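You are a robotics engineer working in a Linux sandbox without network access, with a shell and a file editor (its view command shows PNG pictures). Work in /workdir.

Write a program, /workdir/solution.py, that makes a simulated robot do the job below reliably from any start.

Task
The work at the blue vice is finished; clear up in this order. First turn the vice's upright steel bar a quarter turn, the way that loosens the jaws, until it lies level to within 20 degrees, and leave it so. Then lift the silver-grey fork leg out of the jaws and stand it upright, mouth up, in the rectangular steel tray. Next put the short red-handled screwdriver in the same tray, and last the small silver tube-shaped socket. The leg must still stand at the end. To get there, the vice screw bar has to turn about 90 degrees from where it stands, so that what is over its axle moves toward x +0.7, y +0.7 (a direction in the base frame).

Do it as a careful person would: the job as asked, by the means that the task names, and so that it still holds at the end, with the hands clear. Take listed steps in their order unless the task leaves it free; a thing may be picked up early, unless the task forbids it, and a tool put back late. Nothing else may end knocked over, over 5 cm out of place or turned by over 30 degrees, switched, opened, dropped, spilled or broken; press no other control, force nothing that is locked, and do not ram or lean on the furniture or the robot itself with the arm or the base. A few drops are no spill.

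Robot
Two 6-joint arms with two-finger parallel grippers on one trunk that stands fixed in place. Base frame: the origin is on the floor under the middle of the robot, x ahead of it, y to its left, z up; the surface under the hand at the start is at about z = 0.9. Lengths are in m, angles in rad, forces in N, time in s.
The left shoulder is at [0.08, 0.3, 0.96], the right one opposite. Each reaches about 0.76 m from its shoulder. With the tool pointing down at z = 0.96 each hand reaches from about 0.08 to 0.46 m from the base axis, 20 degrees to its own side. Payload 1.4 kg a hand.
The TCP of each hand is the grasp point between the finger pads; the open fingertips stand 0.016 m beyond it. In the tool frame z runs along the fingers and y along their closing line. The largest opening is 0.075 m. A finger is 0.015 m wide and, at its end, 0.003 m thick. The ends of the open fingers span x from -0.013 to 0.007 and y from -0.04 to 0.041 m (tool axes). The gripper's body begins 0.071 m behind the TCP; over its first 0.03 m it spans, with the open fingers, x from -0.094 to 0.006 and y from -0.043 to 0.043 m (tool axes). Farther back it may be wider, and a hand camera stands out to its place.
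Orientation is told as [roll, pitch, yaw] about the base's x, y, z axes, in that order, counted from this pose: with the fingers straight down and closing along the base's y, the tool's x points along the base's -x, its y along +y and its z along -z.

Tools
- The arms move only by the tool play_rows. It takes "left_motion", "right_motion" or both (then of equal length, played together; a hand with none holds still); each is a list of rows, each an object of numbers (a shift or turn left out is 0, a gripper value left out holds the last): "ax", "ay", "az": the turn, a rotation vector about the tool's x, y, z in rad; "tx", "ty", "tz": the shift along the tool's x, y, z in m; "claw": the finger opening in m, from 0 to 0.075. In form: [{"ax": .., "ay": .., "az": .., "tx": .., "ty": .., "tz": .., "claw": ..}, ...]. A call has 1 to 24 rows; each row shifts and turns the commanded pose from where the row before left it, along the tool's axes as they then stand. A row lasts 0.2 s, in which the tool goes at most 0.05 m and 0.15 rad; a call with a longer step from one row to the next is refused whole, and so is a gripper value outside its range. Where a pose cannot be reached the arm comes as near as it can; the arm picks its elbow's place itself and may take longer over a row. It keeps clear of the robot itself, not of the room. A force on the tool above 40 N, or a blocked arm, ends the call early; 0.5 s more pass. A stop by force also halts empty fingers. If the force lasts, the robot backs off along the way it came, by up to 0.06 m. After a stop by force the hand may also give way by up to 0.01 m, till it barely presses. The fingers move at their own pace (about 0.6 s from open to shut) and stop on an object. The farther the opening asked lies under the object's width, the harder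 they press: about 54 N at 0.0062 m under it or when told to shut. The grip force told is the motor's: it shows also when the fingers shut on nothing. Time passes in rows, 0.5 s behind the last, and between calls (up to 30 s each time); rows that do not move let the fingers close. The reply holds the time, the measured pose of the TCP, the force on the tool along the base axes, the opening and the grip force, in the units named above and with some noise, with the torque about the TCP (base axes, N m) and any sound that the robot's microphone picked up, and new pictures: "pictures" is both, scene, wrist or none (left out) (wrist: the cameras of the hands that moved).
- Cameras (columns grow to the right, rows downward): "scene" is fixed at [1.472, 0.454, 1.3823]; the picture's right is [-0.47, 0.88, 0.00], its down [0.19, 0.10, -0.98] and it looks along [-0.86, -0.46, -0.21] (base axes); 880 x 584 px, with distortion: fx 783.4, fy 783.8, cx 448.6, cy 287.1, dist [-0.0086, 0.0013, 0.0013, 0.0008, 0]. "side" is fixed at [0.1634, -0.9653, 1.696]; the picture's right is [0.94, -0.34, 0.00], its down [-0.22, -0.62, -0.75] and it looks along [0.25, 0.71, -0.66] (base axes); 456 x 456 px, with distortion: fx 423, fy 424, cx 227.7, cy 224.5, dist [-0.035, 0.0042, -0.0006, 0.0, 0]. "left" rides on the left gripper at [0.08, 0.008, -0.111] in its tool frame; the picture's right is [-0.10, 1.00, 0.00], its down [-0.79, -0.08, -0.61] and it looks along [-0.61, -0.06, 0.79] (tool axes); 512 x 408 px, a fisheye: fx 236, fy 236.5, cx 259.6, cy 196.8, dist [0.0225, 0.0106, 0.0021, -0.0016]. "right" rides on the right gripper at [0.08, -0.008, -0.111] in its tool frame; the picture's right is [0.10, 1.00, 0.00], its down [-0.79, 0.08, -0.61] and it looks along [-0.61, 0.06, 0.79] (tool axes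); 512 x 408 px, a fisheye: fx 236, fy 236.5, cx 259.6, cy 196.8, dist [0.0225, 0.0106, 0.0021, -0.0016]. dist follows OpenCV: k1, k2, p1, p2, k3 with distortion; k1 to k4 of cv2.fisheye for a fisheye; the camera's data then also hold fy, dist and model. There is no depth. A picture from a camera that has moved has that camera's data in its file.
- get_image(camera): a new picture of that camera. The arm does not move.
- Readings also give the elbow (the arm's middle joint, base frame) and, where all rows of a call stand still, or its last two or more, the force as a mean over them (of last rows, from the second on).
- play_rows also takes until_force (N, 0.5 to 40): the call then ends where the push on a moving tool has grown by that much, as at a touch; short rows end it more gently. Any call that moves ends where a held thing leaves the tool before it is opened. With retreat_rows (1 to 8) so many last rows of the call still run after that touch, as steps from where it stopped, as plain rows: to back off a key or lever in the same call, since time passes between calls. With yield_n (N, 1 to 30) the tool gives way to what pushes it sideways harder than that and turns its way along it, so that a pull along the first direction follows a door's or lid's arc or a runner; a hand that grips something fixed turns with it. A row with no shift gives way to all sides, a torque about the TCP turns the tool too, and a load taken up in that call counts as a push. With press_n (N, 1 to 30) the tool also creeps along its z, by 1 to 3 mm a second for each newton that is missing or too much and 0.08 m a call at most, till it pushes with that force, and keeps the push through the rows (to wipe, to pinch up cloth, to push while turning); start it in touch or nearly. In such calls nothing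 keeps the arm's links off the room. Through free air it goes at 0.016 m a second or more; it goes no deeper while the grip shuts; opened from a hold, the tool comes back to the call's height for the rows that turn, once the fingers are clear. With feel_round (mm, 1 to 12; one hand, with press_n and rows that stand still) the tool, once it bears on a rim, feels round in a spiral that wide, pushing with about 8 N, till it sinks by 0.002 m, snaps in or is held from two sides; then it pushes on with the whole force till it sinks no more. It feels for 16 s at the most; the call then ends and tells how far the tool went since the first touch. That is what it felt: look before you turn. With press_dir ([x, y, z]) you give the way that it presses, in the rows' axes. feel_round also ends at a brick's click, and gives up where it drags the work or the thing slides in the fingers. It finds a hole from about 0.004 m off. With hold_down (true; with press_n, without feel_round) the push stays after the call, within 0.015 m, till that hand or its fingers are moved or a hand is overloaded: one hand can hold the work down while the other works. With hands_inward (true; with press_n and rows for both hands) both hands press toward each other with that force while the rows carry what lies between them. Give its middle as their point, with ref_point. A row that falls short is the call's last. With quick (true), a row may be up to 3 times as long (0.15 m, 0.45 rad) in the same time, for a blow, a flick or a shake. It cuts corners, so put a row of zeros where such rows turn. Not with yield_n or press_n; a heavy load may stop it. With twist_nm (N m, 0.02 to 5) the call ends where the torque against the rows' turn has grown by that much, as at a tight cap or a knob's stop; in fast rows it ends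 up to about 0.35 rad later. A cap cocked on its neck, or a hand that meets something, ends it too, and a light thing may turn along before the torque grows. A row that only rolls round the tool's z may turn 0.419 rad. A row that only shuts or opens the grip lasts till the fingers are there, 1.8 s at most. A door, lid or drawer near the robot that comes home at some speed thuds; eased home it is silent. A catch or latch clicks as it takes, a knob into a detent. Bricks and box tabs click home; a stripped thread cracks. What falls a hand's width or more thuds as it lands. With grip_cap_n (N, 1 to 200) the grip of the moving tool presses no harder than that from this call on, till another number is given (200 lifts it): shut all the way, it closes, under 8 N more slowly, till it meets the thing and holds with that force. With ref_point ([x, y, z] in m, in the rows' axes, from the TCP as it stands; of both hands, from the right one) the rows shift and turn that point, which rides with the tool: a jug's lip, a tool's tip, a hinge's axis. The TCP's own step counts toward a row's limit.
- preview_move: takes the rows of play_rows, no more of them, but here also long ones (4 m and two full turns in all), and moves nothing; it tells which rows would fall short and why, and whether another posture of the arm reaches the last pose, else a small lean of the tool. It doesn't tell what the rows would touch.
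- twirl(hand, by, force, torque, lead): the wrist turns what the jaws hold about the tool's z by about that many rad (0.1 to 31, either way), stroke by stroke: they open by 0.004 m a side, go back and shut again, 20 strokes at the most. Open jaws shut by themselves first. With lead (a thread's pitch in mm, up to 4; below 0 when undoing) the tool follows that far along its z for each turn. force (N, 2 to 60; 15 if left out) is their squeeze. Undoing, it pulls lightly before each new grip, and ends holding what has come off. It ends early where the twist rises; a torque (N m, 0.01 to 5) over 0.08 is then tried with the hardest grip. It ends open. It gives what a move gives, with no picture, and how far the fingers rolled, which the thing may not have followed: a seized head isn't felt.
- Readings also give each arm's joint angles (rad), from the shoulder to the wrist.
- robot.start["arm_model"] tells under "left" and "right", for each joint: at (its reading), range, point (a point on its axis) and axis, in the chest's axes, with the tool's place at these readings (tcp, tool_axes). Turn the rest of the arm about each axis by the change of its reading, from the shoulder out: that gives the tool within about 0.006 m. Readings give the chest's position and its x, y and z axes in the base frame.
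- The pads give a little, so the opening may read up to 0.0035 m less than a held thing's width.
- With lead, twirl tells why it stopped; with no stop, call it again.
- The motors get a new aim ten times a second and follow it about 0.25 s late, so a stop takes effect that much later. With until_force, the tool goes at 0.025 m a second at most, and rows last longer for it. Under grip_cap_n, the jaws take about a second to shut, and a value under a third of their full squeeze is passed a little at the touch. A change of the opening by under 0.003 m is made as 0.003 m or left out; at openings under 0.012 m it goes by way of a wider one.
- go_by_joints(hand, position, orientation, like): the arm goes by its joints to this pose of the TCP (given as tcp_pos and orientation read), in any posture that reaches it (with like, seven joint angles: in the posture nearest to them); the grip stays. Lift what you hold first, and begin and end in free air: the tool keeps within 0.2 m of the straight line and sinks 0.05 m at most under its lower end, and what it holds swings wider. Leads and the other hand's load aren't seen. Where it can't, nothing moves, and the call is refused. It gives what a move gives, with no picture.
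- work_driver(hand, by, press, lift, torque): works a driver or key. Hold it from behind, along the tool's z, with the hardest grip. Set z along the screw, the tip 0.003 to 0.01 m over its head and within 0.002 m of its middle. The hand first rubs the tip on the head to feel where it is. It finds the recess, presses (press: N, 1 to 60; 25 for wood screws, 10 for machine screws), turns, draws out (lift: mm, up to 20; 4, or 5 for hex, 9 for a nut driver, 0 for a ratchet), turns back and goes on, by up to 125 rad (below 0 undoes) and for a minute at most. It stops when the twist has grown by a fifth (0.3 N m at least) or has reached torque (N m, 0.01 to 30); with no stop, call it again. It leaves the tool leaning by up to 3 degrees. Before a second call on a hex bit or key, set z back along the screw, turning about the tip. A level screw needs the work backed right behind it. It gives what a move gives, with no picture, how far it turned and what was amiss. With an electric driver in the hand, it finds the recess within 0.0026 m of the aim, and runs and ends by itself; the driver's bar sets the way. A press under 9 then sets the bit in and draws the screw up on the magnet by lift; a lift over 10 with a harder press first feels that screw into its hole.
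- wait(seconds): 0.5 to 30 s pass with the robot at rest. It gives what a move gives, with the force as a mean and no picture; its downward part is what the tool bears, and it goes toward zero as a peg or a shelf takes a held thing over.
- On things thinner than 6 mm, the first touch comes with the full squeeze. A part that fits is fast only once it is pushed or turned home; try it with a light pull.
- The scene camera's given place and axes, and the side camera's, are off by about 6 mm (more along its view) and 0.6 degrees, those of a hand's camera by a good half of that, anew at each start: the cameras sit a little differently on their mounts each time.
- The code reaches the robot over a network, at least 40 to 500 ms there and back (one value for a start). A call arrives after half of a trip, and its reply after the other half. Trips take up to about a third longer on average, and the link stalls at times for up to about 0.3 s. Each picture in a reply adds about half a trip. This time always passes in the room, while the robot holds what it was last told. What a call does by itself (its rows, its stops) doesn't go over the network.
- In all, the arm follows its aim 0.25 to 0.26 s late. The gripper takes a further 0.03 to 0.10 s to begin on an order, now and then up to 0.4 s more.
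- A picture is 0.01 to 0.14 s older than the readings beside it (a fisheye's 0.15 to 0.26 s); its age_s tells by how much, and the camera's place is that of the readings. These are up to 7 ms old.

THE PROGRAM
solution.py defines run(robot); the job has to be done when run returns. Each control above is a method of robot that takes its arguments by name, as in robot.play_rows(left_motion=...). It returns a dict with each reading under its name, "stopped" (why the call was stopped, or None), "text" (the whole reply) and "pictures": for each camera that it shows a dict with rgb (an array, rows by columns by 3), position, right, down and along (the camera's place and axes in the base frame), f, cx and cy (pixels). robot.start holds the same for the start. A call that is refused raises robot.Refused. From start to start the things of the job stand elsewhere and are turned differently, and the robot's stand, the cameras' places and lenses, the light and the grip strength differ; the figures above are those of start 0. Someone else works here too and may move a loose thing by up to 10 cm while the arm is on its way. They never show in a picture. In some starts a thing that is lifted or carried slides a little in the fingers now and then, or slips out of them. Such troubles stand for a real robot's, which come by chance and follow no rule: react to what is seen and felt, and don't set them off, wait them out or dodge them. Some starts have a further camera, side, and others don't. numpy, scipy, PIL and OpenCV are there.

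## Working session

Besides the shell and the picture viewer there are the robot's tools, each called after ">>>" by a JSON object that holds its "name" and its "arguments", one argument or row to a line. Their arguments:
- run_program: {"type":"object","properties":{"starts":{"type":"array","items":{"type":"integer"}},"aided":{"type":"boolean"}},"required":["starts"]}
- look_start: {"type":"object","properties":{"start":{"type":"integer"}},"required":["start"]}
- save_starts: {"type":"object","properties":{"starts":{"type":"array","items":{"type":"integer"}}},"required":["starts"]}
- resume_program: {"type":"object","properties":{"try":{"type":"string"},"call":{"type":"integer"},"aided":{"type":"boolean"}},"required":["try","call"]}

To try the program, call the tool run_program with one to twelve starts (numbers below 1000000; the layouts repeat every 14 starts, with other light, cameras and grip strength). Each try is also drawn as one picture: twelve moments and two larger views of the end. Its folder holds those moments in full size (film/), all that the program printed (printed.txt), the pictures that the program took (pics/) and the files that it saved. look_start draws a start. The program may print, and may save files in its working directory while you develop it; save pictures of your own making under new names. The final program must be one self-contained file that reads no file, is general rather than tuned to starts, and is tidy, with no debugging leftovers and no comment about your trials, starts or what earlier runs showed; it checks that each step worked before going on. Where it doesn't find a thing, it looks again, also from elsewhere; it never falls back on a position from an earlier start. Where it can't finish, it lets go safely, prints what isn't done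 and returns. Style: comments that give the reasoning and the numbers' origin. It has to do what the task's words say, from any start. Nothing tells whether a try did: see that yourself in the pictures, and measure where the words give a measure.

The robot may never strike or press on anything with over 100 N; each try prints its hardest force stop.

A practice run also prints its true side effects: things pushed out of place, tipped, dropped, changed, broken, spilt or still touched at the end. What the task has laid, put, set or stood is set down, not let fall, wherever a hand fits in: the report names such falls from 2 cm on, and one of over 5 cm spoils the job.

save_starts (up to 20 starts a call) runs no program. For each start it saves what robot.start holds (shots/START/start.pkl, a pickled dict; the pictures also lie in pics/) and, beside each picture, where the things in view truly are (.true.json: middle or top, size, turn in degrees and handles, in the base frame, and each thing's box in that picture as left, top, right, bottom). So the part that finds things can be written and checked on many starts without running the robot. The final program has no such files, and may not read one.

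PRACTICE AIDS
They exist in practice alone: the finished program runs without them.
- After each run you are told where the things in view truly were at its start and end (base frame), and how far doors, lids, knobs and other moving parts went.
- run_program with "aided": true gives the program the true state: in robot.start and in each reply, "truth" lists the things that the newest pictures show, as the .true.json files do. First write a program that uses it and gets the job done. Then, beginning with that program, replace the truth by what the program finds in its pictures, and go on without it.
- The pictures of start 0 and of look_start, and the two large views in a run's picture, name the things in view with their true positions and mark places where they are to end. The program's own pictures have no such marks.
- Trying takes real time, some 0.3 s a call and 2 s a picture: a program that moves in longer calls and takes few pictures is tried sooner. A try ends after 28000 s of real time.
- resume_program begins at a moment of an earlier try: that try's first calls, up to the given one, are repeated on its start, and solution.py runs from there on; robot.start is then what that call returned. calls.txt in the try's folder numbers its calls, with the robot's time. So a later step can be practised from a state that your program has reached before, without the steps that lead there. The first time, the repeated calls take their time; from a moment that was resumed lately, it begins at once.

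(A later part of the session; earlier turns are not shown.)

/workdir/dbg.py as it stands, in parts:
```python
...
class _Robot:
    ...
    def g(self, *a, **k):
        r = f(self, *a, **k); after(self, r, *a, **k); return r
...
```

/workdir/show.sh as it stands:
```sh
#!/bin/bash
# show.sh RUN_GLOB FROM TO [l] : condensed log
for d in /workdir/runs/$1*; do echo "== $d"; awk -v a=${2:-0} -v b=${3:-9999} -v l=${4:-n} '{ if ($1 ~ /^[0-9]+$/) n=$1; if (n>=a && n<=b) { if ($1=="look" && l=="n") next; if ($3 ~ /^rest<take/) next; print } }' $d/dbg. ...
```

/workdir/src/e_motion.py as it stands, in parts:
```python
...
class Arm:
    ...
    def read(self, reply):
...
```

>>> {"name": "run_program", "arguments": {
  "starts": [1,2,9,10,11,13,14,15,16,17,18,19],
  "aided": true
}}

```text
start 1: the program ran to its end; ended at 228 s after 119 calls; force stops 0; side effects: none; picture: runs/014_start1/film.png
truly, at the start (base frame, m): vice screw bar middle [0.389, 0.27, 0.946], turned to 2250.0 degrees (shut 0.0, open 200.0); fork leg middle [0.481, 0.27, 1.124], turned 0.0 degrees; small steel tray top [0.64, 0.041, 0.904], turned 75.0 degrees; red screwdriver middle [0.674, -0.192, 0.912], turned -13.0 degrees; small steel tray middle [0.64, 0.041, 0.916], turned 75.0 degrees; 16 mm socket middle [0.62, -0.381, 0.916], turned 118.0 degrees; vice jaw middle [0.464, 0.27, 0.97], slid to 0.0375 (shut 0.0, open 0.08); oil bottle cap middle [0.46, 0.68, 0.935], turned -20.0 degrees; fork oil bottle middle [0.46, 0.68, 0.845], turned -20.0 degrees; new oil seal middle [0.17, 0.63, 0.755], turned 0.0 degrees; open grease tub middle [0.58, 0.68, 0.768], turned 0.0 degrees; new oil seal middle [0.12, 0.63, 0.755], turned 0.0 degrees; dust seal middle [0.175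, 0.69, 0.756], turned 0.0 degrees; dust seal middle [0.12, 0.69, 0.756], turned 0.0 degrees; fork cap bolt middle [0.17, 0.745, 0.761], turned 0.0 degrees; left workbench drawer middle [0.695, -0.021, 0.778], slid to 0.0 (shut 0.0, open 0.415)
truly, at the end (base frame, m): vice screw bar middle [0.388, 0.27, 0.946], turned to 2334.0 degrees (shut 0.0, open 200.0); fork leg middle [0.713, 0.063, 1.066], turned -16.0 degrees; small steel tray top [0.64, 0.041, 0.904], turned 75.0 degrees; red screwdriver middle [0.601, 0.055, 0.915], turned 38.0 degrees; small steel tray middle [0.64, 0.041, 0.916], turned 75.0 degrees; 16 mm socket middle [0.628, 0.006, 0.92], turned 155.0 degrees; vice jaw middle [0.463, 0.27, 0.97], slid to 0.0389 (shut 0.0, open 0.08)
truly, parts that move: vice screw bar turns from 0 (shut) to 200 (open) degrees: 2250 at the start, 2250 to 2334 on the way, 2334 at the end; vice jaw slides from 0 (shut) to 80 (open) mm: 37.5 at the start, 37.5 to 38.9 on the way, 38.9 at the end; left workbench drawer slides from 0 (shut) to 415 (open) mm: 0 at the start, 0 to 0 on the way, 0 at the end; spare battery release key turns from 0 (shut) to 12 (open) degrees: -0 at the start, -0 to -0 on the way, -0 at the end; right workbench drawer slides from 0 (shut) to 415 (open) mm: 0 at the start, 0 to 0 on the way, 0 at the end
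Done.

start 2: the program ran to its end; ended at 260 s after 127 calls; force stops 0; side effects: none; picture: runs/014_start2/film.png
truly, at the start (base frame, m): vice screw bar middle [0.431, -0.049, 0.946], turned to 2250.0 degrees (shut 0.0, open 200.0); fork leg middle [0.496, -0.114, 1.124], turned -45.0 degrees; small steel tray top [0.486, -0.392, 0.904], turned 28.0 degrees; red screwdriver middle [0.319, -0.563, 0.912], turned -19.0 degrees; small steel tray middle [0.486, -0.392, 0.916], turned 28.0 degrees; 16 mm socket middle [0.163, -0.694, 0.916], turned 70.0 degrees; spare battery middle [0.424, -0.707, 0.97], turned -135.0 degrees; battery charger middle [0.424, -0.707, 0.926], turned -135.0 degrees; spare battery release key middle [0.386, -0.745, 0.959], turned to -0.0 degrees (shut 0.0, open 12.0); left workbench drawer middle [0.442, -0.471, 0.778], slid to 0.0 (shut 0.0, open 0.415); new oil seal middle [0.495, 0.396, 0.755], turned -45.0 degrees; new oil seal middle [0.53, 0.361, 0.755], turned -45.0 degrees; dust seal middle [0.537, 0.438, 0.756], turned -45.0 degrees; dust seal middle [0.576, 0.4, 0.756], turned -45.0 degrees; fork cap bolt middle [0.576, 0.477, 0.761], turned -45.0 degrees; fork cap bolt middle [0.612, 0.442, 0.761], turned -45.0 degrees
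truly, at the end (base frame, m): vice screw bar middle [0.43, -0.048, 0.946], turned to 2333.8 degrees (shut 0.0, open 200.0); fork leg middle [0.556, -0.437, 1.066], turned -84.0 degrees; small steel tray top [0.486, -0.392, 0.904], turned 28.0 degrees; red screwdriver middle [0.483, -0.348, 0.915], turned -21.0 degrees; small steel tray middle [0.486, -0.392, 0.916], turned 28.0 degrees; 16 mm socket middle [0.456, -0.409, 0.92], turned 141.0 degrees; vice jaw middle [0.483, -0.101, 0.97], slid to 0.0389 (shut 0.0, open 0.08); left workbench drawer middle [0.442, -0.471, 0.778], slid to 0.0 (shut 0.0, open 0.415); spare battery middle [0.424, -0.707, 0.97], turned -135.0 degrees; battery charger middle [0.424, -0.707, 0.926], turned -135.0 degrees; spare battery release key middle [0.386, -0.745, 0.959], turned to -0.0 degrees (shut 0.0, open 12.0)
truly, parts that move: vice screw bar turns from 0 (shut) to 200 (open) degrees: 2250 at the start, 2250 to 2333.8 on the way, 2333.8 at the end; spare battery release key turns from 0 (shut) to 12 (open) degrees: -0 at the start, -0 to -0 on the way, -0 at the end; left workbench drawer slides from 0 (shut) to 415 (open) mm: 0 at the start, 0 to 0 on the way, 0 at the end; vice jaw slides from 0 (shut) to 80 (open) mm: 37.5 at the start, 37.5 to 38.9 on the way, 38.9 at the end; right workbench drawer slides from 0 (shut) to 415 (open) mm: 0 at the start, 0 to 0 on the way, 0 at the end
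Done.

start 9: the program ran to its end; ended at 263 s after 121 calls; force stops 0; side effects: none; picture: runs/014_start9/film.png
truly, at the start (base frame, m): vice screw bar middle [0.339, 0.27, 0.946], turned to 2250.0 degrees (shut 0.0, open 200.0); fork leg middle [0.431, 0.27, 1.124], turned 0.0 degrees; small steel tray top [0.55, 0.001, 0.904], turned 93.0 degrees; red screwdriver middle [0.629, -0.224, 0.912], turned 33.0 degrees; small steel tray middle [0.55, 0.001, 0.916], turned 93.0 degrees; 16 mm socket middle [0.479, -0.231, 0.916], turned -51.0 degrees; vice jaw middle [0.414, 0.27, 0.97], slid to 0.0375 (shut 0.0, open 0.08); oil bottle cap middle [0.41, 0.68, 0.935], turned -20.0 degrees; fork oil bottle middle [0.41, 0.68, 0.845], turned -20.0 degrees; open grease tub middle [0.53, 0.68, 0.768], turned 0.0 degrees; new oil seal middle [0.12, 0.63, 0.755], turned 0.0 degrees; degreaser bottle trigger middle [0.643, 0.68, 0.975], turned to -0.0 degrees (shut 0.0, open 20.0); dust seal middle [0.125, 0.69, 0.756], turned 0.0 degrees; new oil seal middle [0.07, 0.63, 0.755], turned 0.0 degrees; degreaser bottle middle [0.68, 0.68, 0.885], turned 0.0 degrees; dust seal middle [0.07, 0.69, 0.756], turned 0.0 degrees
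truly, at the end (base frame, m): vice screw bar middle [0.338, 0.27, 0.946], turned to 2336.2 degrees (shut 0.0, open 200.0); fork leg middle [0.625, 0.048, 1.066], turned -20.0 degrees; small steel tray top [0.55, 0.001, 0.904], turned 93.0 degrees; red screwdriver middle [0.534, -0.012, 0.915], turned -6.0 degrees; small steel tray middle [0.55, 0.001, 0.916], turned 93.0 degrees; 16 mm socket middle [0.491, 0.044, 0.92], turned 9.0 degrees; vice jaw middle [0.413, 0.27, 0.97], slid to 0.0389 (shut 0.0, open 0.08)
truly, parts that move: vice screw bar turns from 0 (shut) to 200 (open) degrees: 2250 at the start, 2250 to 2336.2 on the way, 2336.2 at the end; vice jaw slides from 0 (shut) to 80 (open) mm: 37.5 at the start, 37.5 to 38.9 on the way, 38.9 at the end; degreaser bottle trigger turns from 0 (shut) to 20 (open) degrees: -0 at the start, -0 to -0 on the way, -0 at the end; left workbench drawer slides from 0 (shut) to 415 (open) mm: 0 at the start, 0 to 0 on the way, 0 at the end
Done.

start 10: the program ran to its end; ended at 247 s after 118 calls; force stops 0; side effects: none; picture: runs/014_start10/film.png
truly, at the start (base frame, m): vice screw bar middle [0.339, 0.27, 0.946], turned to 2250.0 degrees (shut 0.0, open 200.0); fork leg middle [0.431, 0.27, 1.124], turned 0.0 degrees; small steel tray top [0.555, 0.054, 0.904], turned 5.0 degrees; red screwdriver middle [0.639, -0.34, 0.912], turned -46.0 degrees; small steel tray middle [0.555, 0.054, 0.916], turned 5.0 degrees; 16 mm socket middle [0.517, -0.183, 0.916], turned -68.0 degrees; vice jaw middle [0.414, 0.27, 0.97], slid to 0.0375 (shut 0.0, open 0.08); fork oil bottle middle [0.41, 0.68, 0.845], turned -20.0 degrees; open grease tub middle [0.53, 0.68, 0.768], turned 0.0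 degrees; degreaser bottle trigger middle [0.643, 0.68, 0.975], turned to -0.0 degrees (shut 0.0, open 20.0); left workbench drawer middle [0.645, -0.021, 0.778], slid to 0.0 (shut 0.0, open 0.415); wire brush middle [0.645, -0.591, 0.92], turned 0.0 degrees; degreaser bottle middle [0.68, 0.68, 0.885], turned 0.0 degrees; spare battery release key middle [0.8, -0.254, 0.959], turned to -0.0 degrees (shut 0.0, open 12.0); battery charger middle [0.8, -0.2, 0.926], turned -90.0 degrees; spare battery middle [0.8, -0.2, 0.97], turned -90.0 degrees
truly, at the end (base frame, m): vice screw bar middle [0.338, 0.27, 0.946], turned to 2335.7 degrees (shut 0.0, open 200.0); fork leg middle [0.588, 0.135, 1.066], turned -12.0 degrees; small steel tray top [0.555, 0.054, 0.904], turned 5.0 degrees; red screwdriver middle [0.556, 0.015, 0.915], turned 23.0 degrees; small steel tray middle [0.555, 0.054, 0.916], turned 5.0 degrees; 16 mm socket middle [0.514, 0.066, 0.92], turned -70.0 degrees; vice jaw middle [0.413, 0.27, 0.97], slid to 0.0389 (shut 0.0, open 0.08)
truly, parts that move: vice screw bar turns from 0 (shut) to 200 (open) degrees: 2250 at the start, 2250 to 2335.7 on the way, 2335.7 at the end; vice jaw slides from 0 (shut) to 80 (open) mm: 37.5 at the start, 37.5 to 38.9 on the way, 38.9 at the end; degreaser bottle trigger turns from 0 (shut) to 20 (open) degrees: -0 at the start, -0 to -0 on the way, -0 at the end; left workbench drawer slides from 0 (shut) to 415 (open) mm: 0 at the start, 0 to 0 on the way, 0 at the end; spare battery release key turns from 0 (shut) to 12 (open) degrees: -0 at the start, -0 to -0 on the way, -0 at the end; right workbench drawer slides from 0 (shut) to 415 (open) mm: 0 at the start, 0 to 0 on the way, 0 at the end
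Done.

start 11: the program ran to its end; ended at 295 s after 137 calls; force stops 0; side effects: none; picture: runs/014_start11/film.png
truly, at the start (base frame, m): vice screw bar middle [0.339, 0.27, 0.946], turned to 2250.0 degrees (shut 0.0, open 200.0); fork leg middle [0.431, 0.27, 1.124], turned 0.0 degrees; small steel tray top [0.61, 0.065, 0.904], turned 18.0 degrees; red screwdriver middle [0.581, -0.223, 0.912], turned -46.0 degrees; small steel tray middle [0.61, 0.065, 0.916], turned 18.0 degrees; 16 mm socket middle [0.574, -0.413, 0.916], turned 169.0 degrees; vice jaw middle [0.414, 0.27, 0.97], slid to 0.0375 (shut 0.0, open 0.08); oil bottle cap middle [0.41, 0.68, 0.935], turned -20.0 degrees; fork oil bottle middle [0.41, 0.68, 0.845], turned -20.0 degrees; open grease tub middle [0.53, 0.68, 0.768], turned 0.0 degrees; new oil seal middle [0.12, 0.63, 0.755], turned 0.0 degrees; degreaser bottle trigger middle [0.643, 0.68, 0.975], turned to -0.0 degrees (shut 0.0, open 20.0); left workbench drawer middle [0.645, -0.021, 0.778], slid to 0.0 (shut 0.0, open 0.415); degreaser bottle middle [0.68, 0.68, 0.885], turned 0.0 degrees; dust seal middle [0.125, 0.69, 0.756], turned 0.0 degrees; wire brush middle [0.645, -0.591, 0.92], turned 0.0 degrees
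truly, at the end (base frame, m): vice screw bar middle [0.338, 0.27, 0.946], turned to 2339.4 degrees (shut 0.0, open 200.0); fork leg middle [0.622, 0.147, 1.066], turned -11.0 degrees; small steel tray top [0.61, 0.065, 0.904], turned 18.0 degrees; red screwdriver middle [0.624, 0.03, 0.915], turned 33.0 degrees; small steel tray middle [0.61, 0.065, 0.916], turned 18.0 degrees; 16 mm socket middle [0.568, 0.081, 0.92], turned -152.0 degrees; vice jaw middle [0.413, 0.27, 0.97], slid to 0.039 (shut 0.0, open 0.08)
truly, parts that move: vice screw bar turns from 0 (shut) to 200 (open) degrees: 2250 at the start, 2250 to 2339.4 on the way, 2339.4 at the end; vice jaw slides from 0 (shut) to 80 (open) mm: 37.5 at the start, 37.5 to 39 on the way, 39 at the end; degreaser bottle trigger turns from 0 (shut) to 20 (open) degrees: -0 at the start, -0 to -0 on the way, -0 at the end; left workbench drawer slides from 0 (shut) to 415 (open) mm: 0 at the start, 0 to 0 on the way, 0 at the end; right workbench drawer slides from 0 (shut) to 415 (open) mm: 0 at the start, 0 to 0 on the way, 0 at the end; bottom tool chest drawer slides from 0 (shut) to 215 (open) mm: 0 at the start, 0 to 0 on the way, 0 at the end
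Done.

start 13: the program ran to its end; ended at 382 s after 186 calls; force stops 0; side effects: none; picture: runs/014_start13/film.png
truly, at the start (base frame, m): vice screw bar middle [0.389, 0.27, 0.946], turned to 2250.0 degrees (shut 0.0, open 200.0); fork leg middle [0.481, 0.27, 1.124], turned 0.0 degrees; small steel tray top [0.647, 0.049, 0.904], turned 72.0 degrees; red screwdriver middle [0.665, -0.255, 0.912], turned 34.0 degrees; small steel tray middle [0.647, 0.049, 0.916], turned 72.0 degrees; 16 mm socket middle [0.553, -0.339, 0.916], turned 152.0 degrees; vice jaw middle [0.464, 0.27, 0.97], slid to 0.0375 (shut 0.0, open 0.08); oil bottle cap middle [0.46, 0.68, 0.935], turned -20.0 degrees; fork oil bottle middle [0.46, 0.68, 0.845], turned -20.0 degrees; new oil seal middle [0.17, 0.63, 0.755], turned 0.0 degrees; open grease tub middle [0.58, 0.68, 0.768], turned 0.0 degrees; new oil seal middle [0.12, 0.63, 0.755], turned 0.0 degrees; dust seal middle [0.175, 0.69, 0.756], turned 0.0 degrees; dust seal middle [0.12, 0.69, 0.756], turned 0.0 degrees; fork cap bolt middle [0.17, 0.745, 0.761], turned 0.0 degrees; left workbench drawer middle [0.695, -0.021, 0.778], slid to 0.0 (shut 0.0, open 0.415)
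truly, at the end (base frame, m): vice screw bar middle [0.388, 0.27, 0.946], turned to 2335.8 degrees (shut 0.0, open 200.0); fork leg middle [0.689, 0.074, 1.066], turned -16.0 degrees; small steel tray top [0.645, 0.047, 0.904], turned 71.0 degrees; red screwdriver middle [0.599, 0.059, 0.915], turned 45.0 degrees; small steel tray middle [0.645, 0.047, 0.916], turned 71.0 degrees; 16 mm socket middle [0.637, 0.016, 0.92], turned -163.0 degrees; vice jaw middle [0.463, 0.27, 0.97], slid to 0.0389 (shut 0.0, open 0.08)
truly, parts that move: vice screw bar turns from 0 (shut) to 200 (open) degrees: 2250 at the start, 2250 to 2335.8 on the way, 2335.8 at the end; vice jaw slides from 0 (shut) to 80 (open) mm: 37.5 at the start, 37.5 to 38.9 on the way, 38.9 at the end; left workbench drawer slides from 0 (shut) to 415 (open) mm: 0 at the start, 0 to 0 on the way, 0 at the end; spare battery release key turns from 0 (shut) to 12 (open) degrees: -0 at the start, -0 to -0 on the way, -0 at the end; right workbench drawer slides from 0 (shut) to 415 (open) mm: 0 at the start, 0 to 0 on the way, 0 at the end
Done.

start 14: the program ran to its end; ended at 250 s after 120 calls; force stops 0; side effects: none; picture: runs/014_start14/film.png
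truly, at the start (base frame, m): vice screw bar middle [0.502, -0.049, 0.946], turned to 2250.0 degrees (shut 0.0, open 200.0); fork leg middle [0.566, -0.114, 1.124], turned -45.0 degrees; small steel tray top [0.518, -0.366, 0.904], turned 83.0 degrees; red screwdriver middle [0.394, -0.617, 0.912], turned -89.0 degrees; small steel tray middle [0.518, -0.366, 0.916], turned 83.0 degrees; 16 mm socket middle [0.31, -0.533, 0.916], turned -96.0 degrees; spare battery middle [0.495, -0.707, 0.97], turned -135.0 degrees; spare battery release key middle [0.457, -0.745, 0.959], turned to -0.0 degrees (shut 0.0, open 12.0); battery charger middle [0.495, -0.707, 0.926], turned -135.0 degrees; left workbench drawer middle [0.512, -0.471, 0.778], slid to 0.0 (shut 0.0, open 0.415); new oil seal middle [0.566, 0.396, 0.755], turned -45.0 degrees; new oil seal middle [0.601, 0.361, 0.755], turned -45.0 degrees; dust seal middle [0.608, 0.438, 0.756], turned -45.0 degrees
truly, at the end (base frame, m): vice screw bar middle [0.501, -0.048, 0.946], turned to 2330.9 degrees (shut 0.0, open 200.0); fork leg middle [0.59, -0.408, 1.066], turned -77.0 degrees; small steel tray top [0.518, -0.366, 0.904], turned 83.0 degrees; red screwdriver middle [0.485, -0.351, 0.915], turned -6.0 degrees; small steel tray middle [0.518, -0.366, 0.916], turned 83.0 degrees; 16 mm socket middle [0.456, -0.4, 0.92], turned -136.0 degrees; vice jaw middle [0.553, -0.101, 0.97], slid to 0.0388 (shut 0.0, open 0.08)
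truly, parts that move: vice screw bar turns from 0 (shut) to 200 (open) degrees: 2250 at the start, 2250 to 2330.9 on the way, 2330.9 at the end; spare battery release key turns from 0 (shut) to 12 (open) degrees: -0 at the start, -0 to -0 on the way, -0 at the end; left workbench drawer slides from 0 (shut) to 415 (open) mm: 0 at the start, 0 to 0 on the way, 0 at the end; vice jaw slides from 0 (shut) to 80 (open) mm: 37.5 at the start, 37.5 to 38.8 on the way, 38.8 at the end
Stopped, as the right arm can't reach where it has to go. Not done: put the socket in the tray, pass the last check.

start 15: the program ran to its end; ended at 229 s after 118 calls; force stops 0; side effects: none; picture: runs/014_start15/film.png
truly, at the start (base frame, m): vice screw bar middle [0.389, 0.27, 0.946], turned to 2250.0 degrees (shut 0.0, open 200.0); fork leg middle [0.481, 0.27, 1.124], turned 0.0 degrees; small steel tray top [0.64, 0.041, 0.904], turned 75.0 degrees; red screwdriver middle [0.674, -0.192, 0.912], turned -13.0 degrees; small steel tray middle [0.64, 0.041, 0.916], turned 75.0 degrees; 16 mm socket middle [0.62, -0.381, 0.916], turned 118.0 degrees; vice jaw middle [0.464, 0.27, 0.97], slid to 0.0375 (shut 0.0, open 0.08); oil bottle cap middle [0.46, 0.68, 0.935], turned -20.0 degrees; fork oil bottle middle [0.46, 0.68, 0.845], turned -20.0 degrees; new oil seal middle [0.17, 0.63, 0.755], turned 0.0 degrees; open grease tub middle [0.58, 0.68, 0.768], turned 0.0 degrees; new oil seal middle [0.12, 0.63, 0.755], turned 0.0 degrees; dust seal middle [0.175, 0.69, 0.756], turned 0.0 degrees; dust seal middle [0.12, 0.69, 0.756], turned 0.0 degrees; fork cap bolt middle [0.17, 0.745, 0.761], turned 0.0 degrees; left workbench drawer middle [0.695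, -0.021, 0.778], slid to 0.0 (shut 0.0, open 0.415)
truly, at the end (base frame, m): vice screw bar middle [0.388, 0.27, 0.946], turned to 2335.6 degrees (shut 0.0, open 200.0); fork leg middle [0.699, 0.07, 1.066], turned -16.0 degrees; small steel tray top [0.64, 0.041, 0.904], turned 75.0 degrees; red screwdriver middle [0.591, 0.047, 0.915], turned 41.0 degrees; small steel tray middle [0.64, 0.041, 0.916], turned 75.0 degrees; 16 mm socket middle [0.629, 0.004, 0.92], turned 155.0 degrees; vice jaw middle [0.463, 0.27, 0.97], slid to 0.0389 (shut 0.0, open 0.08)
truly, parts that move: vice screw bar turns from 0 (shut) to 200 (open) degrees: 2250 at the start, 2250 to 2335.6 on the way, 2335.6 at the end; vice jaw slides from 0 (shut) to 80 (open) mm: 37.5 at the start, 37.5 to 38.9 on the way, 38.9 at the end; left workbench drawer slides from 0 (shut) to 415 (open) mm: 0 at the start, 0 to 0 on the way, 0 at the end; spare battery release key turns from 0 (shut) to 12 (open) degrees: -0 at the start, -0 to -0 on the way, -0 at the end; right workbench drawer slides from 0 (shut) to 415 (open) mm: 0 at the start, 0 to 0 on the way, 0 at the end
Done.

start 16: the program ran to its end; ended at 269 s after 134 calls; force stops 0; side effects: none; picture: runs/014_start16/film.png
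truly, at the start (base frame, m): vice screw bar middle [0.431, -0.049, 0.946], turned to 2250.0 degrees (shut 0.0, open 200.0); fork leg middle [0.496, -0.114, 1.124], turned -45.0 degrees; small steel tray top [0.486, -0.392, 0.904], turned 28.0 degrees; red screwdriver middle [0.319, -0.563, 0.912], turned -19.0 degrees; small steel tray middle [0.486, -0.392, 0.916], turned 28.0 degrees; 16 mm socket middle [0.163, -0.694, 0.916], turned 70.0 degrees; spare battery middle [0.424, -0.707, 0.97], turned -135.0 degrees; battery charger middle [0.424, -0.707, 0.926], turned -135.0 degrees; spare battery release key middle [0.386, -0.745, 0.959], turned to -0.0 degrees (shut 0.0, open 12.0); left workbench drawer middle [0.442, -0.471, 0.778], slid to 0.0 (shut 0.0, open 0.415); new oil seal middle [0.495, 0.396, 0.755], turned -45.0 degrees; new oil seal middle [0.53, 0.361, 0.755], turned -45.0 degrees; dust seal middle [0.537, 0.438, 0.756], turned -45.0 degrees; dust seal middle [0.576, 0.4, 0.756], turned -45.0 degrees; fork cap bolt middle [0.576, 0.477, 0.761], turned -45.0 degrees; fork cap bolt middle [0.612, 0.442, 0.761], turned -45.0 degrees
truly, at the end (base frame, m): vice screw bar middle [0.43, -0.048, 0.946], turned to 2333.2 degrees (shut 0.0, open 200.0); fork leg middle [0.553, -0.434, 1.066], turned -87.0 degrees; small steel tray top [0.486, -0.392, 0.904], turned 28.0 degrees; red screwdriver middle [0.457, -0.362, 0.915], turned -63.0 degrees; small steel tray middle [0.486, -0.392, 0.916], turned 28.0 degrees; 16 mm socket middle [0.496, -0.322, 0.92], turned 162.0 degrees; vice jaw middle [0.483, -0.101, 0.97], slid to 0.0389 (shut 0.0, open 0.08); left workbench drawer middle [0.442, -0.471, 0.778], slid to 0.0 (shut 0.0, open 0.415); spare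 battery middle [0.424, -0.707, 0.97], turned -135.0 degrees; battery charger middle [0.424, -0.707, 0.926], turned -135.0 degrees
truly, parts that move: vice screw bar turns from 0 (shut) to 200 (open) degrees: 2250 at the start, 2250 to 2333.2 on the way, 2333.2 at the end; spare battery release key turns from 0 (shut) to 12 (open) degrees: -0 at the start, -0 to -0 on the way, -0 at the end; left workbench drawer slides from 0 (shut) to 415 (open) mm: 0 at the start, 0 to 0 on the way, 0 at the end; vice jaw slides from 0 (shut) to 80 (open) mm: 37.5 at the start, 37.5 to 38.9 on the way, 38.9 at the end; right workbench drawer slides from 0 (shut) to 415 (open) mm: 0 at the start, 0 to 0 on the way, 0 at the end
Done.

start 17: the program ran to its end; ended at 242 s after 121 calls; force stops 0; side effects: none; picture: runs/014_start17/film.png
truly, at the start (base frame, m): vice screw bar middle [0.439, 0.22, 0.946], turned to 2250.0 degrees (shut 0.0, open 200.0); fork leg middle [0.531, 0.22, 1.124], turned 0.0 degrees; small steel tray top [0.683, -0.034, 0.904], turned 172.0 degrees; red screwdriver middle [0.694, -0.403, 0.912], turned -67.0 degrees; small steel tray middle [0.683, -0.034, 0.916], turned 172.0 degrees; 16 mm socket middle [0.668, -0.238, 0.916], turned 26.0 degrees; vice jaw middle [0.514, 0.22, 0.97], slid to 0.0375 (shut 0.0, open 0.08); new oil seal middle [0.22, 0.58, 0.755], turned 0.0 degrees; new oil seal middle [0.17, 0.58, 0.755], turned 0.0 degrees; dust seal middle [0.225, 0.64, 0.756], turned 0.0 degrees; dust seal middle [0.17, 0.64, 0.756], turned 0.0 degrees; oil bottle cap middle [0.51, 0.63, 0.935], turned -20.0 degrees; fork oil bottle middle [0.51, 0.63, 0.845], turned -20.0 degrees; fork cap bolt middle [0.22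, 0.695, 0.761], turned 0.0 degrees; left workbench drawer middle [0.745, -0.071, 0.778], slid to 0.0 (shut 0.0, open 0.415)
truly, at the end (base frame, m): vice screw bar middle [0.438, 0.22, 0.946], turned to 2334.8 degrees (shut 0.0, open 200.0); fork leg middle [0.652, 0.05, 1.066], turned -14.0 degrees; small steel tray top [0.683, -0.034, 0.904], turned 172.0 degrees; red screwdriver middle [0.675, -0.084, 0.915], turned 13.0 degrees; small steel tray middle [0.683, -0.034, 0.916], turned 172.0 degrees; 16 mm socket middle [0.647, -0.047, 0.92], turned 66.0 degrees; vice jaw middle [0.513, 0.22, 0.97], slid to 0.0389 (shut 0.0, open 0.08)
truly, parts that move: vice screw bar turns from 0 (shut) to 200 (open) degrees: 2250 at the start, 2250 to 2334.8 on the way, 2334.8 at the end; vice jaw slides from 0 (shut) to 80 (open) mm: 37.5 at the start, 37.5 to 38.9 on the way, 38.9 at the end; left workbench drawer slides from 0 (shut) to 415 (open) mm: 0 at the start, 0 to 0 on the way, 0 at the end; spare battery release key turns from 0 (shut) to 12 (open) degrees: -0 at the start, -0 to -0 on the way, -0 at the end; right workbench drawer slides from 0 (shut) to 415 (open) mm: 0 at the start, 0 to 0 on the way, 0 at the end
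Done.

start 18: the program ran to its end; ended at 267 s after 135 calls; force stops 0; side effects: none; picture: runs/014_start18/film.png
truly, at the start (base frame, m): vice screw bar middle [0.389, 0.27, 0.946], turned to 2250.0 degrees (shut 0.0, open 200.0); fork leg middle [0.481, 0.27, 1.124], turned 0.0 degrees; small steel tray top [0.662, 0.03, 0.904], turned -107.0 degrees; red screwdriver middle [0.557, -0.359, 0.912], turned -50.0 degrees; small steel tray middle [0.662, 0.03, 0.916], turned -107.0 degrees; 16 mm socket middle [0.559, -0.233, 0.916], turned -97.0 degrees; vice jaw middle [0.464, 0.27, 0.97], slid to 0.0375 (shut 0.0, open 0.08); oil bottle cap middle [0.46, 0.68, 0.935], turned -20.0 degrees; fork oil bottle middle [0.46, 0.68, 0.845], turned -20.0 degrees; new oil seal middle [0.17, 0.63, 0.755], turned 0.0 degrees; open grease tub middle [0.58, 0.68, 0.768], turned 0.0 degrees; new oil seal middle [0.12, 0.63, 0.755], turned 0.0 degrees; dust seal middle [0.175, 0.69, 0.756], turned 0.0 degrees; dust seal middle [0.12, 0.69, 0.756], turned 0.0 degrees; fork cap bolt middle [0.17, 0.745, 0.761], turned 0.0 degrees; left workbench drawer middle [0.695, -0.021, 0.778], slid to 0.0 (shut 0.0, open 0.415)
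truly, at the end (base frame, m): vice screw bar middle [0.388, 0.27, 0.946], turned to 2337.1 degrees (shut 0.0, open 200.0); fork leg middle [0.693, 0.061, 1.066], turned -17.0 degrees; small steel tray top [0.662, 0.03, 0.904], turned -107.0 degrees; red screwdriver middle [0.6, 0.045, 0.915], turned 42.0 degrees; small steel tray middle [0.662, 0.03, 0.916], turned -107.0 degrees; 16 mm socket middle [0.635, -0.006, 0.92], turned -45.0 degrees; vice jaw middle [0.463, 0.27, 0.97], slid to 0.039 (shut 0.0, open 0.08)
truly, parts that move: vice screw bar turns from 0 (shut) to 200 (open) degrees: 2250 at the start, 2250 to 2337.1 on the way, 2337.1 at the end; vice jaw slides from 0 (shut) to 80 (open) mm: 37.5 at the start, 37.5 to 39 on the way, 39 at the end; left workbench drawer slides from 0 (shut) to 415 (open) mm: 0 at the start, 0 to 0 on the way, 0 at the end; right workbench drawer slides from 0 (shut) to 415 (open) mm: 0 at the start, 0 to 0 on the way, 0 at the end
Done.

start 19: the program ran to its end; ended at 254 s after 132 calls; force stops 0; side effects: none; picture: runs/014_start19/film.png
truly, at the start (base frame, m): vice screw bar middle [0.389, 0.27, 0.946], turned to 2250.0 degrees (shut 0.0, open 200.0); fork leg middle [0.481, 0.27, 1.124], turned 0.0 degrees; small steel tray top [0.611, 0.041, 0.904], turned -80.0 degrees; red screwdriver middle [0.605, -0.307, 0.912], turned 165.0 degrees; small steel tray middle [0.611, 0.041, 0.916], turned -80.0 degrees; 16 mm socket middle [0.518, -0.316, 0.916], turned 172.0 degrees; vice jaw middle [0.464, 0.27, 0.97], slid to 0.0375 (shut 0.0, open 0.08); oil bottle cap middle [0.46, 0.68, 0.935], turned -20.0 degrees; fork oil bottle middle [0.46, 0.68, 0.845], turned -20.0 degrees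; new oil seal middle [0.17, 0.63, 0.755], turned 0.0 degrees; open grease tub middle [0.58, 0.68, 0.768], turned 0.0 degrees; new oil seal middle [0.12, 0.63, 0.755], turned 0.0 degrees; dust seal middle [0.175, 0.69, 0.756], turned 0.0 degrees; dust seal middle [0.12, 0.69, 0.756], turned 0.0 degrees; fork cap bolt middle [0.17, 0.745, 0.761], turned 0.0 degrees; left workbench drawer middle [0.695, -0.021, 0.778], slid to 0.0 (shut 0.0, open 0.415)
truly, at the end (base frame, m): vice screw bar middle [0.388, 0.27, 0.946], turned to 2334.8 degrees (shut 0.0, open 200.0); fork leg middle [0.677, 0.089, 1.066], turned -16.0 degrees; small steel tray top [0.611, 0.041, 0.904], turned -80.0 degrees; red screwdriver middle [0.566, 0.023, 0.915], turned -154.0 degrees; small steel tray middle [0.611, 0.041, 0.916], turned -80.0 degrees; 16 mm socket middle [0.532, 0.065, 0.92], turned -157.0 degrees; vice jaw middle [0.463, 0.27, 0.97], slid to 0.0389 (shut 0.0, open 0.08)
truly, parts that move: vice screw bar turns from 0 (shut) to 200 (open) degrees: 2250 at the start, 2250 to 2334.8 on the way, 2334.8 at the end; vice jaw slides from 0 (shut) to 80 (open) mm: 37.5 at the start, 37.5 to 38.9 on the way, 38.9 at the end; left workbench drawer slides from 0 (shut) to 415 (open) mm: 0 at the start, 0 to 0 on the way, 0 at the end; spare battery release key turns from 0 (shut) to 12 (open) degrees: -0 at the start, -0 to -0 on the way, -0 at the end; right workbench drawer slides from 0 (shut) to 415 (open) mm: 0 at the start, 0 to 0 on the way, 0 at the end; bottom tool chest drawer slides from 0 (shut) to 215 (open) mm: 0 at the start, 0 to 0 on the way, 0 at the end
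Done.
```

```bash
cd /workdir && ./show.sh 014_start14 103 125 | cut -c1-170; ./show.sh 014_start13 30 150 | grep -v "settle\|EST" | cut -c1-170 | head -70
```

```text
== /workdir/runs/014_start14
      EST vice (565,-114,900) y-45 t0.1; leg (588,-409,1066) y-78 t0.1; tray (516,-367,915) y83 t0.2; scre (484,-352,916) y-7 t0.1; sock (308,-534,916) y-0 t0.1; bar 83
105 r take<stow n5 true (299,-526,944) lag (-0,0,-6) [ 0.2  0.5 -0.1] w48.0 el2.02  
106 r settle<take n3 true (298,-525,938) lag (1,0,-5) [ 0.1  0.3 -0.2] w48.0 el2.03  
107 r take<stow n8 true (305,-533,923) lag (1,1,-6) [ 0.4  0.3 -0. ] w48.0 el2.04  
108 r grip<take n1 true (305,-533,923) lag (0,1,-6) [ 0.3  0.4 -0.1] w22.0 el2.04  
109 r lift<stow n7 true (288,-516,970) lag (2,-2,6) [-1.  -0.9  0. ] w22.0 el1.95  
110 r carry<put n20 true (448,-382,977) lag (2,1,-2) [-0.5  0.1 -0.3] w22.0 el1.33  
      TRUTH socket (450, -384, 971, -136.0, 1)
      EST vice (565,-114,900) y-45 t0.1; leg (588,-409,1066) y-78 t0.1; tray (516,-367,915) y83 t0.2; scre (483,-352,916) y-7 t0.1; bar 83
115 r put<stow n18 true (453,-401,928) lag (0,-2,-6) [0.1 0.6 0.3] w22.0 el1.48  
116 r settle<put n3 true (453,-402,925) lag (0,-2,-7) [0.2 0.7 0.2] w22.0 el1.49  
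117 r grip<let_go n1 true (453,-402,924) lag (0,-1,-6) [-0.   0.5  0.4] w42.0 el1.49  
118 r let_go<stow n10 true (448,-390,944) lag (3,1,7) [-0.4 -1.3 -0.3] w42.0 el1.42  
119 l travel<_run_code n10 true (249,299,1099) lag (1,0,1) [-0.  -0.   0.5] w75.0 el1.78  
120 r travel<_run_code n15 true (253,-300,1104) lag (-2,0,-4) [-0.1  0.4  0.8] w75.0 el1.78  
END cpu 47 vice (565,-114,900) y-45 t0.1; leg (588,-409,1066) y-78 t0.1; tray (516,-367,915) y83 t0.2; scre (483,-352,916) y-7 t0.1; sock (454,-407,920) y-83 t0.0; bar 83
== /workdir/runs/014_start13
 31 l grip<grip_leg n1 true (487,266,1216) lag (2,-1,-0) [-0.  -0.2 -0.1] w39.1 el2.15  
 36 l carry_leg<stand_leg n19 true (699,69,1159) lag (-0,-2,-6) [ 0.4  0.7 -0.5] w37.6 el1.22  
      TRUTH leg (694, 75, 1066, -15.0, 1)
 41 l grip<let_go_of_leg n1 true (701,68,1157) lag (-1,-3,-6) [ 0.4  0.7 -0.6] w74.7 el1.22  
 42 l let_go_of_leg<stand_leg n24 true (631,93,1163) lag (-3,1,7) [-0.5 -1.  -0. ] w74.7 el1.64  
 43 l let_go_of_leg<stand_leg n4 true (620,99,1166) lag (-4,1,6) [-0.5 -1.   0. ] w74.7 el1.70  
 44 l travel<watch n15 true (237,223,1103) lag (-3,0,-3) [ 0.3  0.8 -0.2] w74.7 el1.79  
      TRUTH leg (691, 76, 1066, -15.0, 0)
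 49 l travel<watch n3 true (235,224,1102) lag (-1,-0,-2) [0.  0.3 0.1] w74.7 el1.80  
 50 r travel<take n14 true (565,-289,997) lag (3,-0,-0) [ 0.1 -0.3  0.1] w75.1 el1.48  
 55 r take<stow n8 true (605,-282,954) lag (4,1,-1) [ 0.1 -0.3 -0.2] w75.1 el1.41  
      TRUTH screwdriver (660, -179, 911, 54.0, 22)
      discover screwdriver ['scene', 'side', 'left', 'right'] True vice (485,265,900) y-0 t0.1; leg (696,71,1066) y-15 t0.1; tray (652,43,915) y72 t0.2; scre (665,-183,91
 61 r take<stow n7 true (575,-290,993) lag (-4,-1,4) [-0.   0.1  0.5] w75.1 el1.49  
 66 l travel<watch n3 true (235,224,1102) lag (-1,-0,-2) [ 0.1  0.2 -0. ] w74.7 el1.81  
 67 r travel<take n6 true (579,-251,998) lag (0,3,-2) [0.3 0.6 0.8] w75.1 el1.35  
 72 r take<stow n8 true (612,-227,954) lag (3,0,-2) [ 0.2 -0.3 -0.4] w75.1 el1.26  
 77 r take<stow n5 true (631,-216,935) lag (3,2,-3) [ 0.   0.2 -0.2] w59.9 el1.21  
 79 r take<stow n9 true (647,-208,920) lag (1,2,-4) [ 0.   0.2 -0.1] w59.9 el1.13  
 80 r grip<take n1 true (648,-208,921) lag (0,1,-5) [-0.   0.3 -0.1] w21.8 el1.12  
 81 r lift<stow n7 true (629,-218,963) lag (-0,-1,12) [ 0.5 -1.2  0.2] w0.0 el1.09 STOP stopped in row 7 (right hand): the held thing left the tool; the commanded pose is
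 82 r grip<let_go n1 true (629,-218,963) lag (0,-0,-0) [0. 0. 0.] w42.1 el1.09  
 83 r let_go<stow n10 true (615,-229,979) lag (-3,-1,5) [ 0.2 -0.3  0.5] w42.1 el1.13  
 84 r let_go<stow n9 true (571,-257,1034) lag (-4,-0,4) [ 0.  -0.1  0.3] w42.1 el1.19  
 85 r grip<let_go n1 true (571,-256,1033) lag (-4,-1,4) [ 0.  -0.1  0.2] w75.1 el1.19  
      TRUTH screwdriver (627, -209, 911, 41.0, 68)
      discover screwdriver ['scene', 'side', 'left', 'right'] True vice (485,265,900) y-0 t0.1; leg (696,71,1067) y-16 t0.1; tray (652,43,915) y72 t0.2; scre (633,-214,91
 90 l travel<watch n3 true (235,224,1100) lag (-0,-0,-1) [-0.1  0.1  0. ] w74.7 el1.81  
 91 r travel<take n4 true (537,-264,992) lag (-0,0,4) [-0.1 -0.7 -0.6] w75.1 el1.62  
 96 r take<stow n7 true (572,-248,954) lag (3,2,-1) [-0.1 -0.2 -0.2] w75.1 el1.58  
102 r take<stow n5 true (593,-241,935) lag (3,2,-2) [-0.1 -0.2 -0.2] w58.0 el1.52  
104 r take<stow n9 true (608,-233,920) lag (4,2,-4) [-0.1 -0.1 -0. ] w58.0 el1.47  
105 r grip<take n1 true (609,-233,920) lag (2,2,-4) [-0.   0.1  0. ] w21.6 el1.46  
106 r lift<stow n7 true (589,-241,963) lag (-0,-1,9) [-0.2 -0.8  0.2] w0.0 el1.44 STOP stopped in row 7 (right hand): the held thing left the tool; the commanded pose is 
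107 r grip<let_go n1 true (589,-241,963) lag (-0,-1,1) [0. 0. 0.] w41.9 el1.44  
108 r let_go<stow n10 true (573,-248,981) lag (-4,-1,4) [ 0.1 -0.2  0.2] w41.9 el1.47  
109 r let_go<stow n9 true (525,-270,1034) lag (-4,-0,4) [ 0.  -0.1  0.2] w41.9 el1.51  
110 r grip<let_go n1 true (524,-269,1034) lag (-3,0,4) [ 0.1 -0.4  0. ] w74.9 el1.51  
      TRUTH screwdriver (594, -219, 911, 27.0, 22)
      discover screwdriver ['scene', 'side', 'left', 'right'] True vice (485,265,900) y-0 t0.1; leg (696,71,1067) y-16 t0.1; tray (651,43,915) y72 t0.3; scre (600,-224,91
115 l travel<watch n3 true (235,223,1101) lag (-0,0,-1) [-0.1  0.1  0. ] w74.7 el1.81  
116 r travel<take n4 true (497,-258,993) lag (-1,1,3) [ 0.1 -0.9 -0.2] w74.9 el1.82  
121 r take<stow n7 true (534,-247,953) lag (4,1,1) [ 0.  -0.7 -0.2] w74.9 el1.79  
126 r take<stow n5 true (553,-242,932) lag (4,2,-1) [-0.1 -0.6 -0.4] w53.8 el1.75  
128 r take<stow n8 true (569,-239,920) lag (5,2,-4) [ 0.1 -0.2 -0. ] w53.8 el1.71  
129 r grip<take n1 true (571,-239,919) lag (2,3,-4) [ 0.2 -0.   0.3] w21.2 el1.70  
130 r lift<stow n7 true (547,-244,959) lag (3,-0,13) [ 0.3 -1.8  0.2] w21.1 el1.68  
131 r carry<put n24 true (572,16,977) lag (0,4,-1) [ 0.2 -0.   0.7] w21.1 el0.88  
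132 r carry<put n1 true (572,21,976) lag (0,3,-1) [0.2 0.  0.7] w21.1 el0.85  
      TRUTH screwdriver (588, 43, 964, 45.0, 22)
137 r put<stow n19 true (585,35,924) lag (3,4,-2) [ 0.3 -0.6 -0.2] w21.1 el0.81  
138 r grip<let_go n1 true (587,37,927) lag (0,2,-4) [ 0.  -0.1 -0.1] w42.1 el0.79  
139 r let_go<stow n10 true (571,22,937) lag (1,-1,10) [ 0.6 -0.9  0.1] w42.1 el0.93  
140 r let_go<stow n9 true (535,-15,990) lag (-3,-2,6) [-0.1 -0.3  0.2] w42.1 el1.13  
141 r grip<let_go n1 true (535,-14,990) lag (-3,-2,7) [-0.  -0.4  0.2] w75.1 el1.13  
      TRUTH screwdriver (600, 60, 915, 45.0, 22)
146 l travel<watch n3 true (236,224,1101) lag (-1,0,-1) [-0.1  0.   0.2] w74.7 el1.81  
147 r travel<take n12 true (471,-335,985) lag (-1,-1,4) [-0.3 -0.7 -0.7] w75.1 el2.05  
```

```bash
cd /workdir && cat > summ.py <<'EOF'
# per-run summary from rec.pkl (aided): moves by "someone", slips, slides
import pickle,sys,glob,re,numpy as np
for d in sorted(sum((glob.glob('runs/%s*'%a) for a in sys.argv[1:]),[])):
    L=open(d+'/dbg.txt').read().split('\n'); o=[]; T={}; tcp=None; g=None; last=''
    for l in L:
        m=re.match(r'\s*(\d+) (\w) (\S+) n\d+ true \((.*?)\) lag \((.*?)\)',l)
        if m:
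            n=int(m[1]); fn=m[3]
            if not fn.startswith('rest'): last=fn; tcp=np.array(eval(m[4]),float); lag=eval(m[5])
            if 'STOP' in l: o.append('%d %s STOP %s'%(n,fn,l.split('STOP')[1].split('): ')[-1][:22]))
            if fn=='grip<take': g=tcp.copy(),dict(T)
            if fn.startswith('grip<let_go'): g=None
            if fn.startswith('carry_leg') and max(map(abs,lag))>14: o.append('%d leglag %s'%(n,lag))
        if 'TRUTH' in l:
            for nm,v in re.findall(r'(\w+) \((.*?)\)',l):
                v=np.array(eval('['+v+']'),float); old=T.get(nm); T[nm]=v
                if nm=='leg' and last.startswith('carry_leg') and v[4]>1: o.append('%d leglean %d'%(n,v[4]))
                if nm=='tray' and old is not None and np.hypot(*(v-old)[:2])>2.5: o.append('%d tray moved %.0f'%(n,np.hypot(*(v-old)[:2])))
                if nm in('screwdriver','socket') and old is not None:
                    if g is not None and v[2]>935: 
                        s=v[2]-g[1][nm][2]-(tcp[2]-g[0][2])
                        if abs(s)>4 or nm=='socket' and v[4]>4: o.append('%d %s slid z%.0f tilt%d'%(n,nm[:4],s,v[4]))
                    elif g is None and np.hypot(*(v-old)[:2])>8 and not last.startswith('grip<let_go'): o.append('%d %s moved %.0f in %s to %s'%(n,nm[:4],np.hypot(*(v-old)[:2]),last,v[:2].astype(int)))
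                    if nm=='socket' and g is None and v[4]>20 and old[4]<20: o.append('%d socket lies'%n)
    print(d[5:],n,open(d+'/printed.txt').read().strip()[-90:],'|','; '.join(o))
EOF
python summ.py 012 013 014; grep -m1 "held thing left" runs/014_start13/dbg.txt | cut -c100-500
```

```text
012_start0 172  | 
012_start12 187  | 106 tray moved 4; 128 sock moved 59 in settle<take to [ 689 -359]
013_start1 133 ot done: put the screwdriver in the tray, put the socket in the tray, pass the last check. | 57 scre moved 103 in settle<take to [715 -98]; 87 tray moved 45; 92 tray moved 10; 100 scre slid z-143 tilt33; 102 scre slid z-143 tilt33
013_start2 61 he tray, put the screwdriver in the tray, put the socket in the tray, pass the last check. | 
013_start3 118 d in scalar divide
  miss *= min(0.7, 0.015 / norm(miss[:3]), 0.08 / norm(miss[3:]))
Done. | 
013_start4 116 d in scalar divide
  miss *= min(0.7, 0.015 / norm(miss[:3]), 0.08 / norm(miss[3:]))
Done. | 
013_start5 120 d in scalar divide
  miss *= min(0.7, 0.015 / norm(miss[:3]), 0.08 / norm(miss[3:]))
Done. | 37 leglean 2
013_start6 118 Done. | 
013_start7 117 Done. | 
013_start8 123 d in scalar divide
  miss *= min(0.7, 0.015 / norm(miss[:3]), 0.08 / norm(miss[3:]))
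Done. | 37 leglag (1, -1, -17); 37 leglean 4
014_start1 119 Done. | 
014_start10 118 Done. | 
014_start11 137 Done. | 57 scre moved 60 in settle<take to [ 597 -165]
014_start13 186 Done. | 56 scre moved 76 in settle<take to [ 660 -179]; 81 lift<stow STOP the held thing left th; 106 lift<stow STOP the held thing left th; 164 sock slid z-6 tilt2; 176 tray moved 3
014_start14 120 can't reach where it has to go. Not done: put the socket in the tray, pass the last check. | 
014_start15 118 Done. | 
014_start16 134 Done. | 47 leglean 2; 115 sock slid z7 tilt0
014_start17 121 Done. | 
014_start18 135 Done. | 88 sock moved 80 in settle<take to [ 566 -313]
014_start19 132 Done. | 50 scre moved 55 in travel<take to [ 633 -354]; 50 scre moved 16 in travel<take to [ 644 -366]; 53 scre moved 14 in travel<take to [ 652 -378]
014_start2 127 Done. | 
014_start9 121 Done. | 
row 7 (right hand): the held thing left the tool; the commanded pose is now the measured one {'stopped in row 7 (right hand)': 'the held thing left the tool; the commanded pose is now the measured one'}
```

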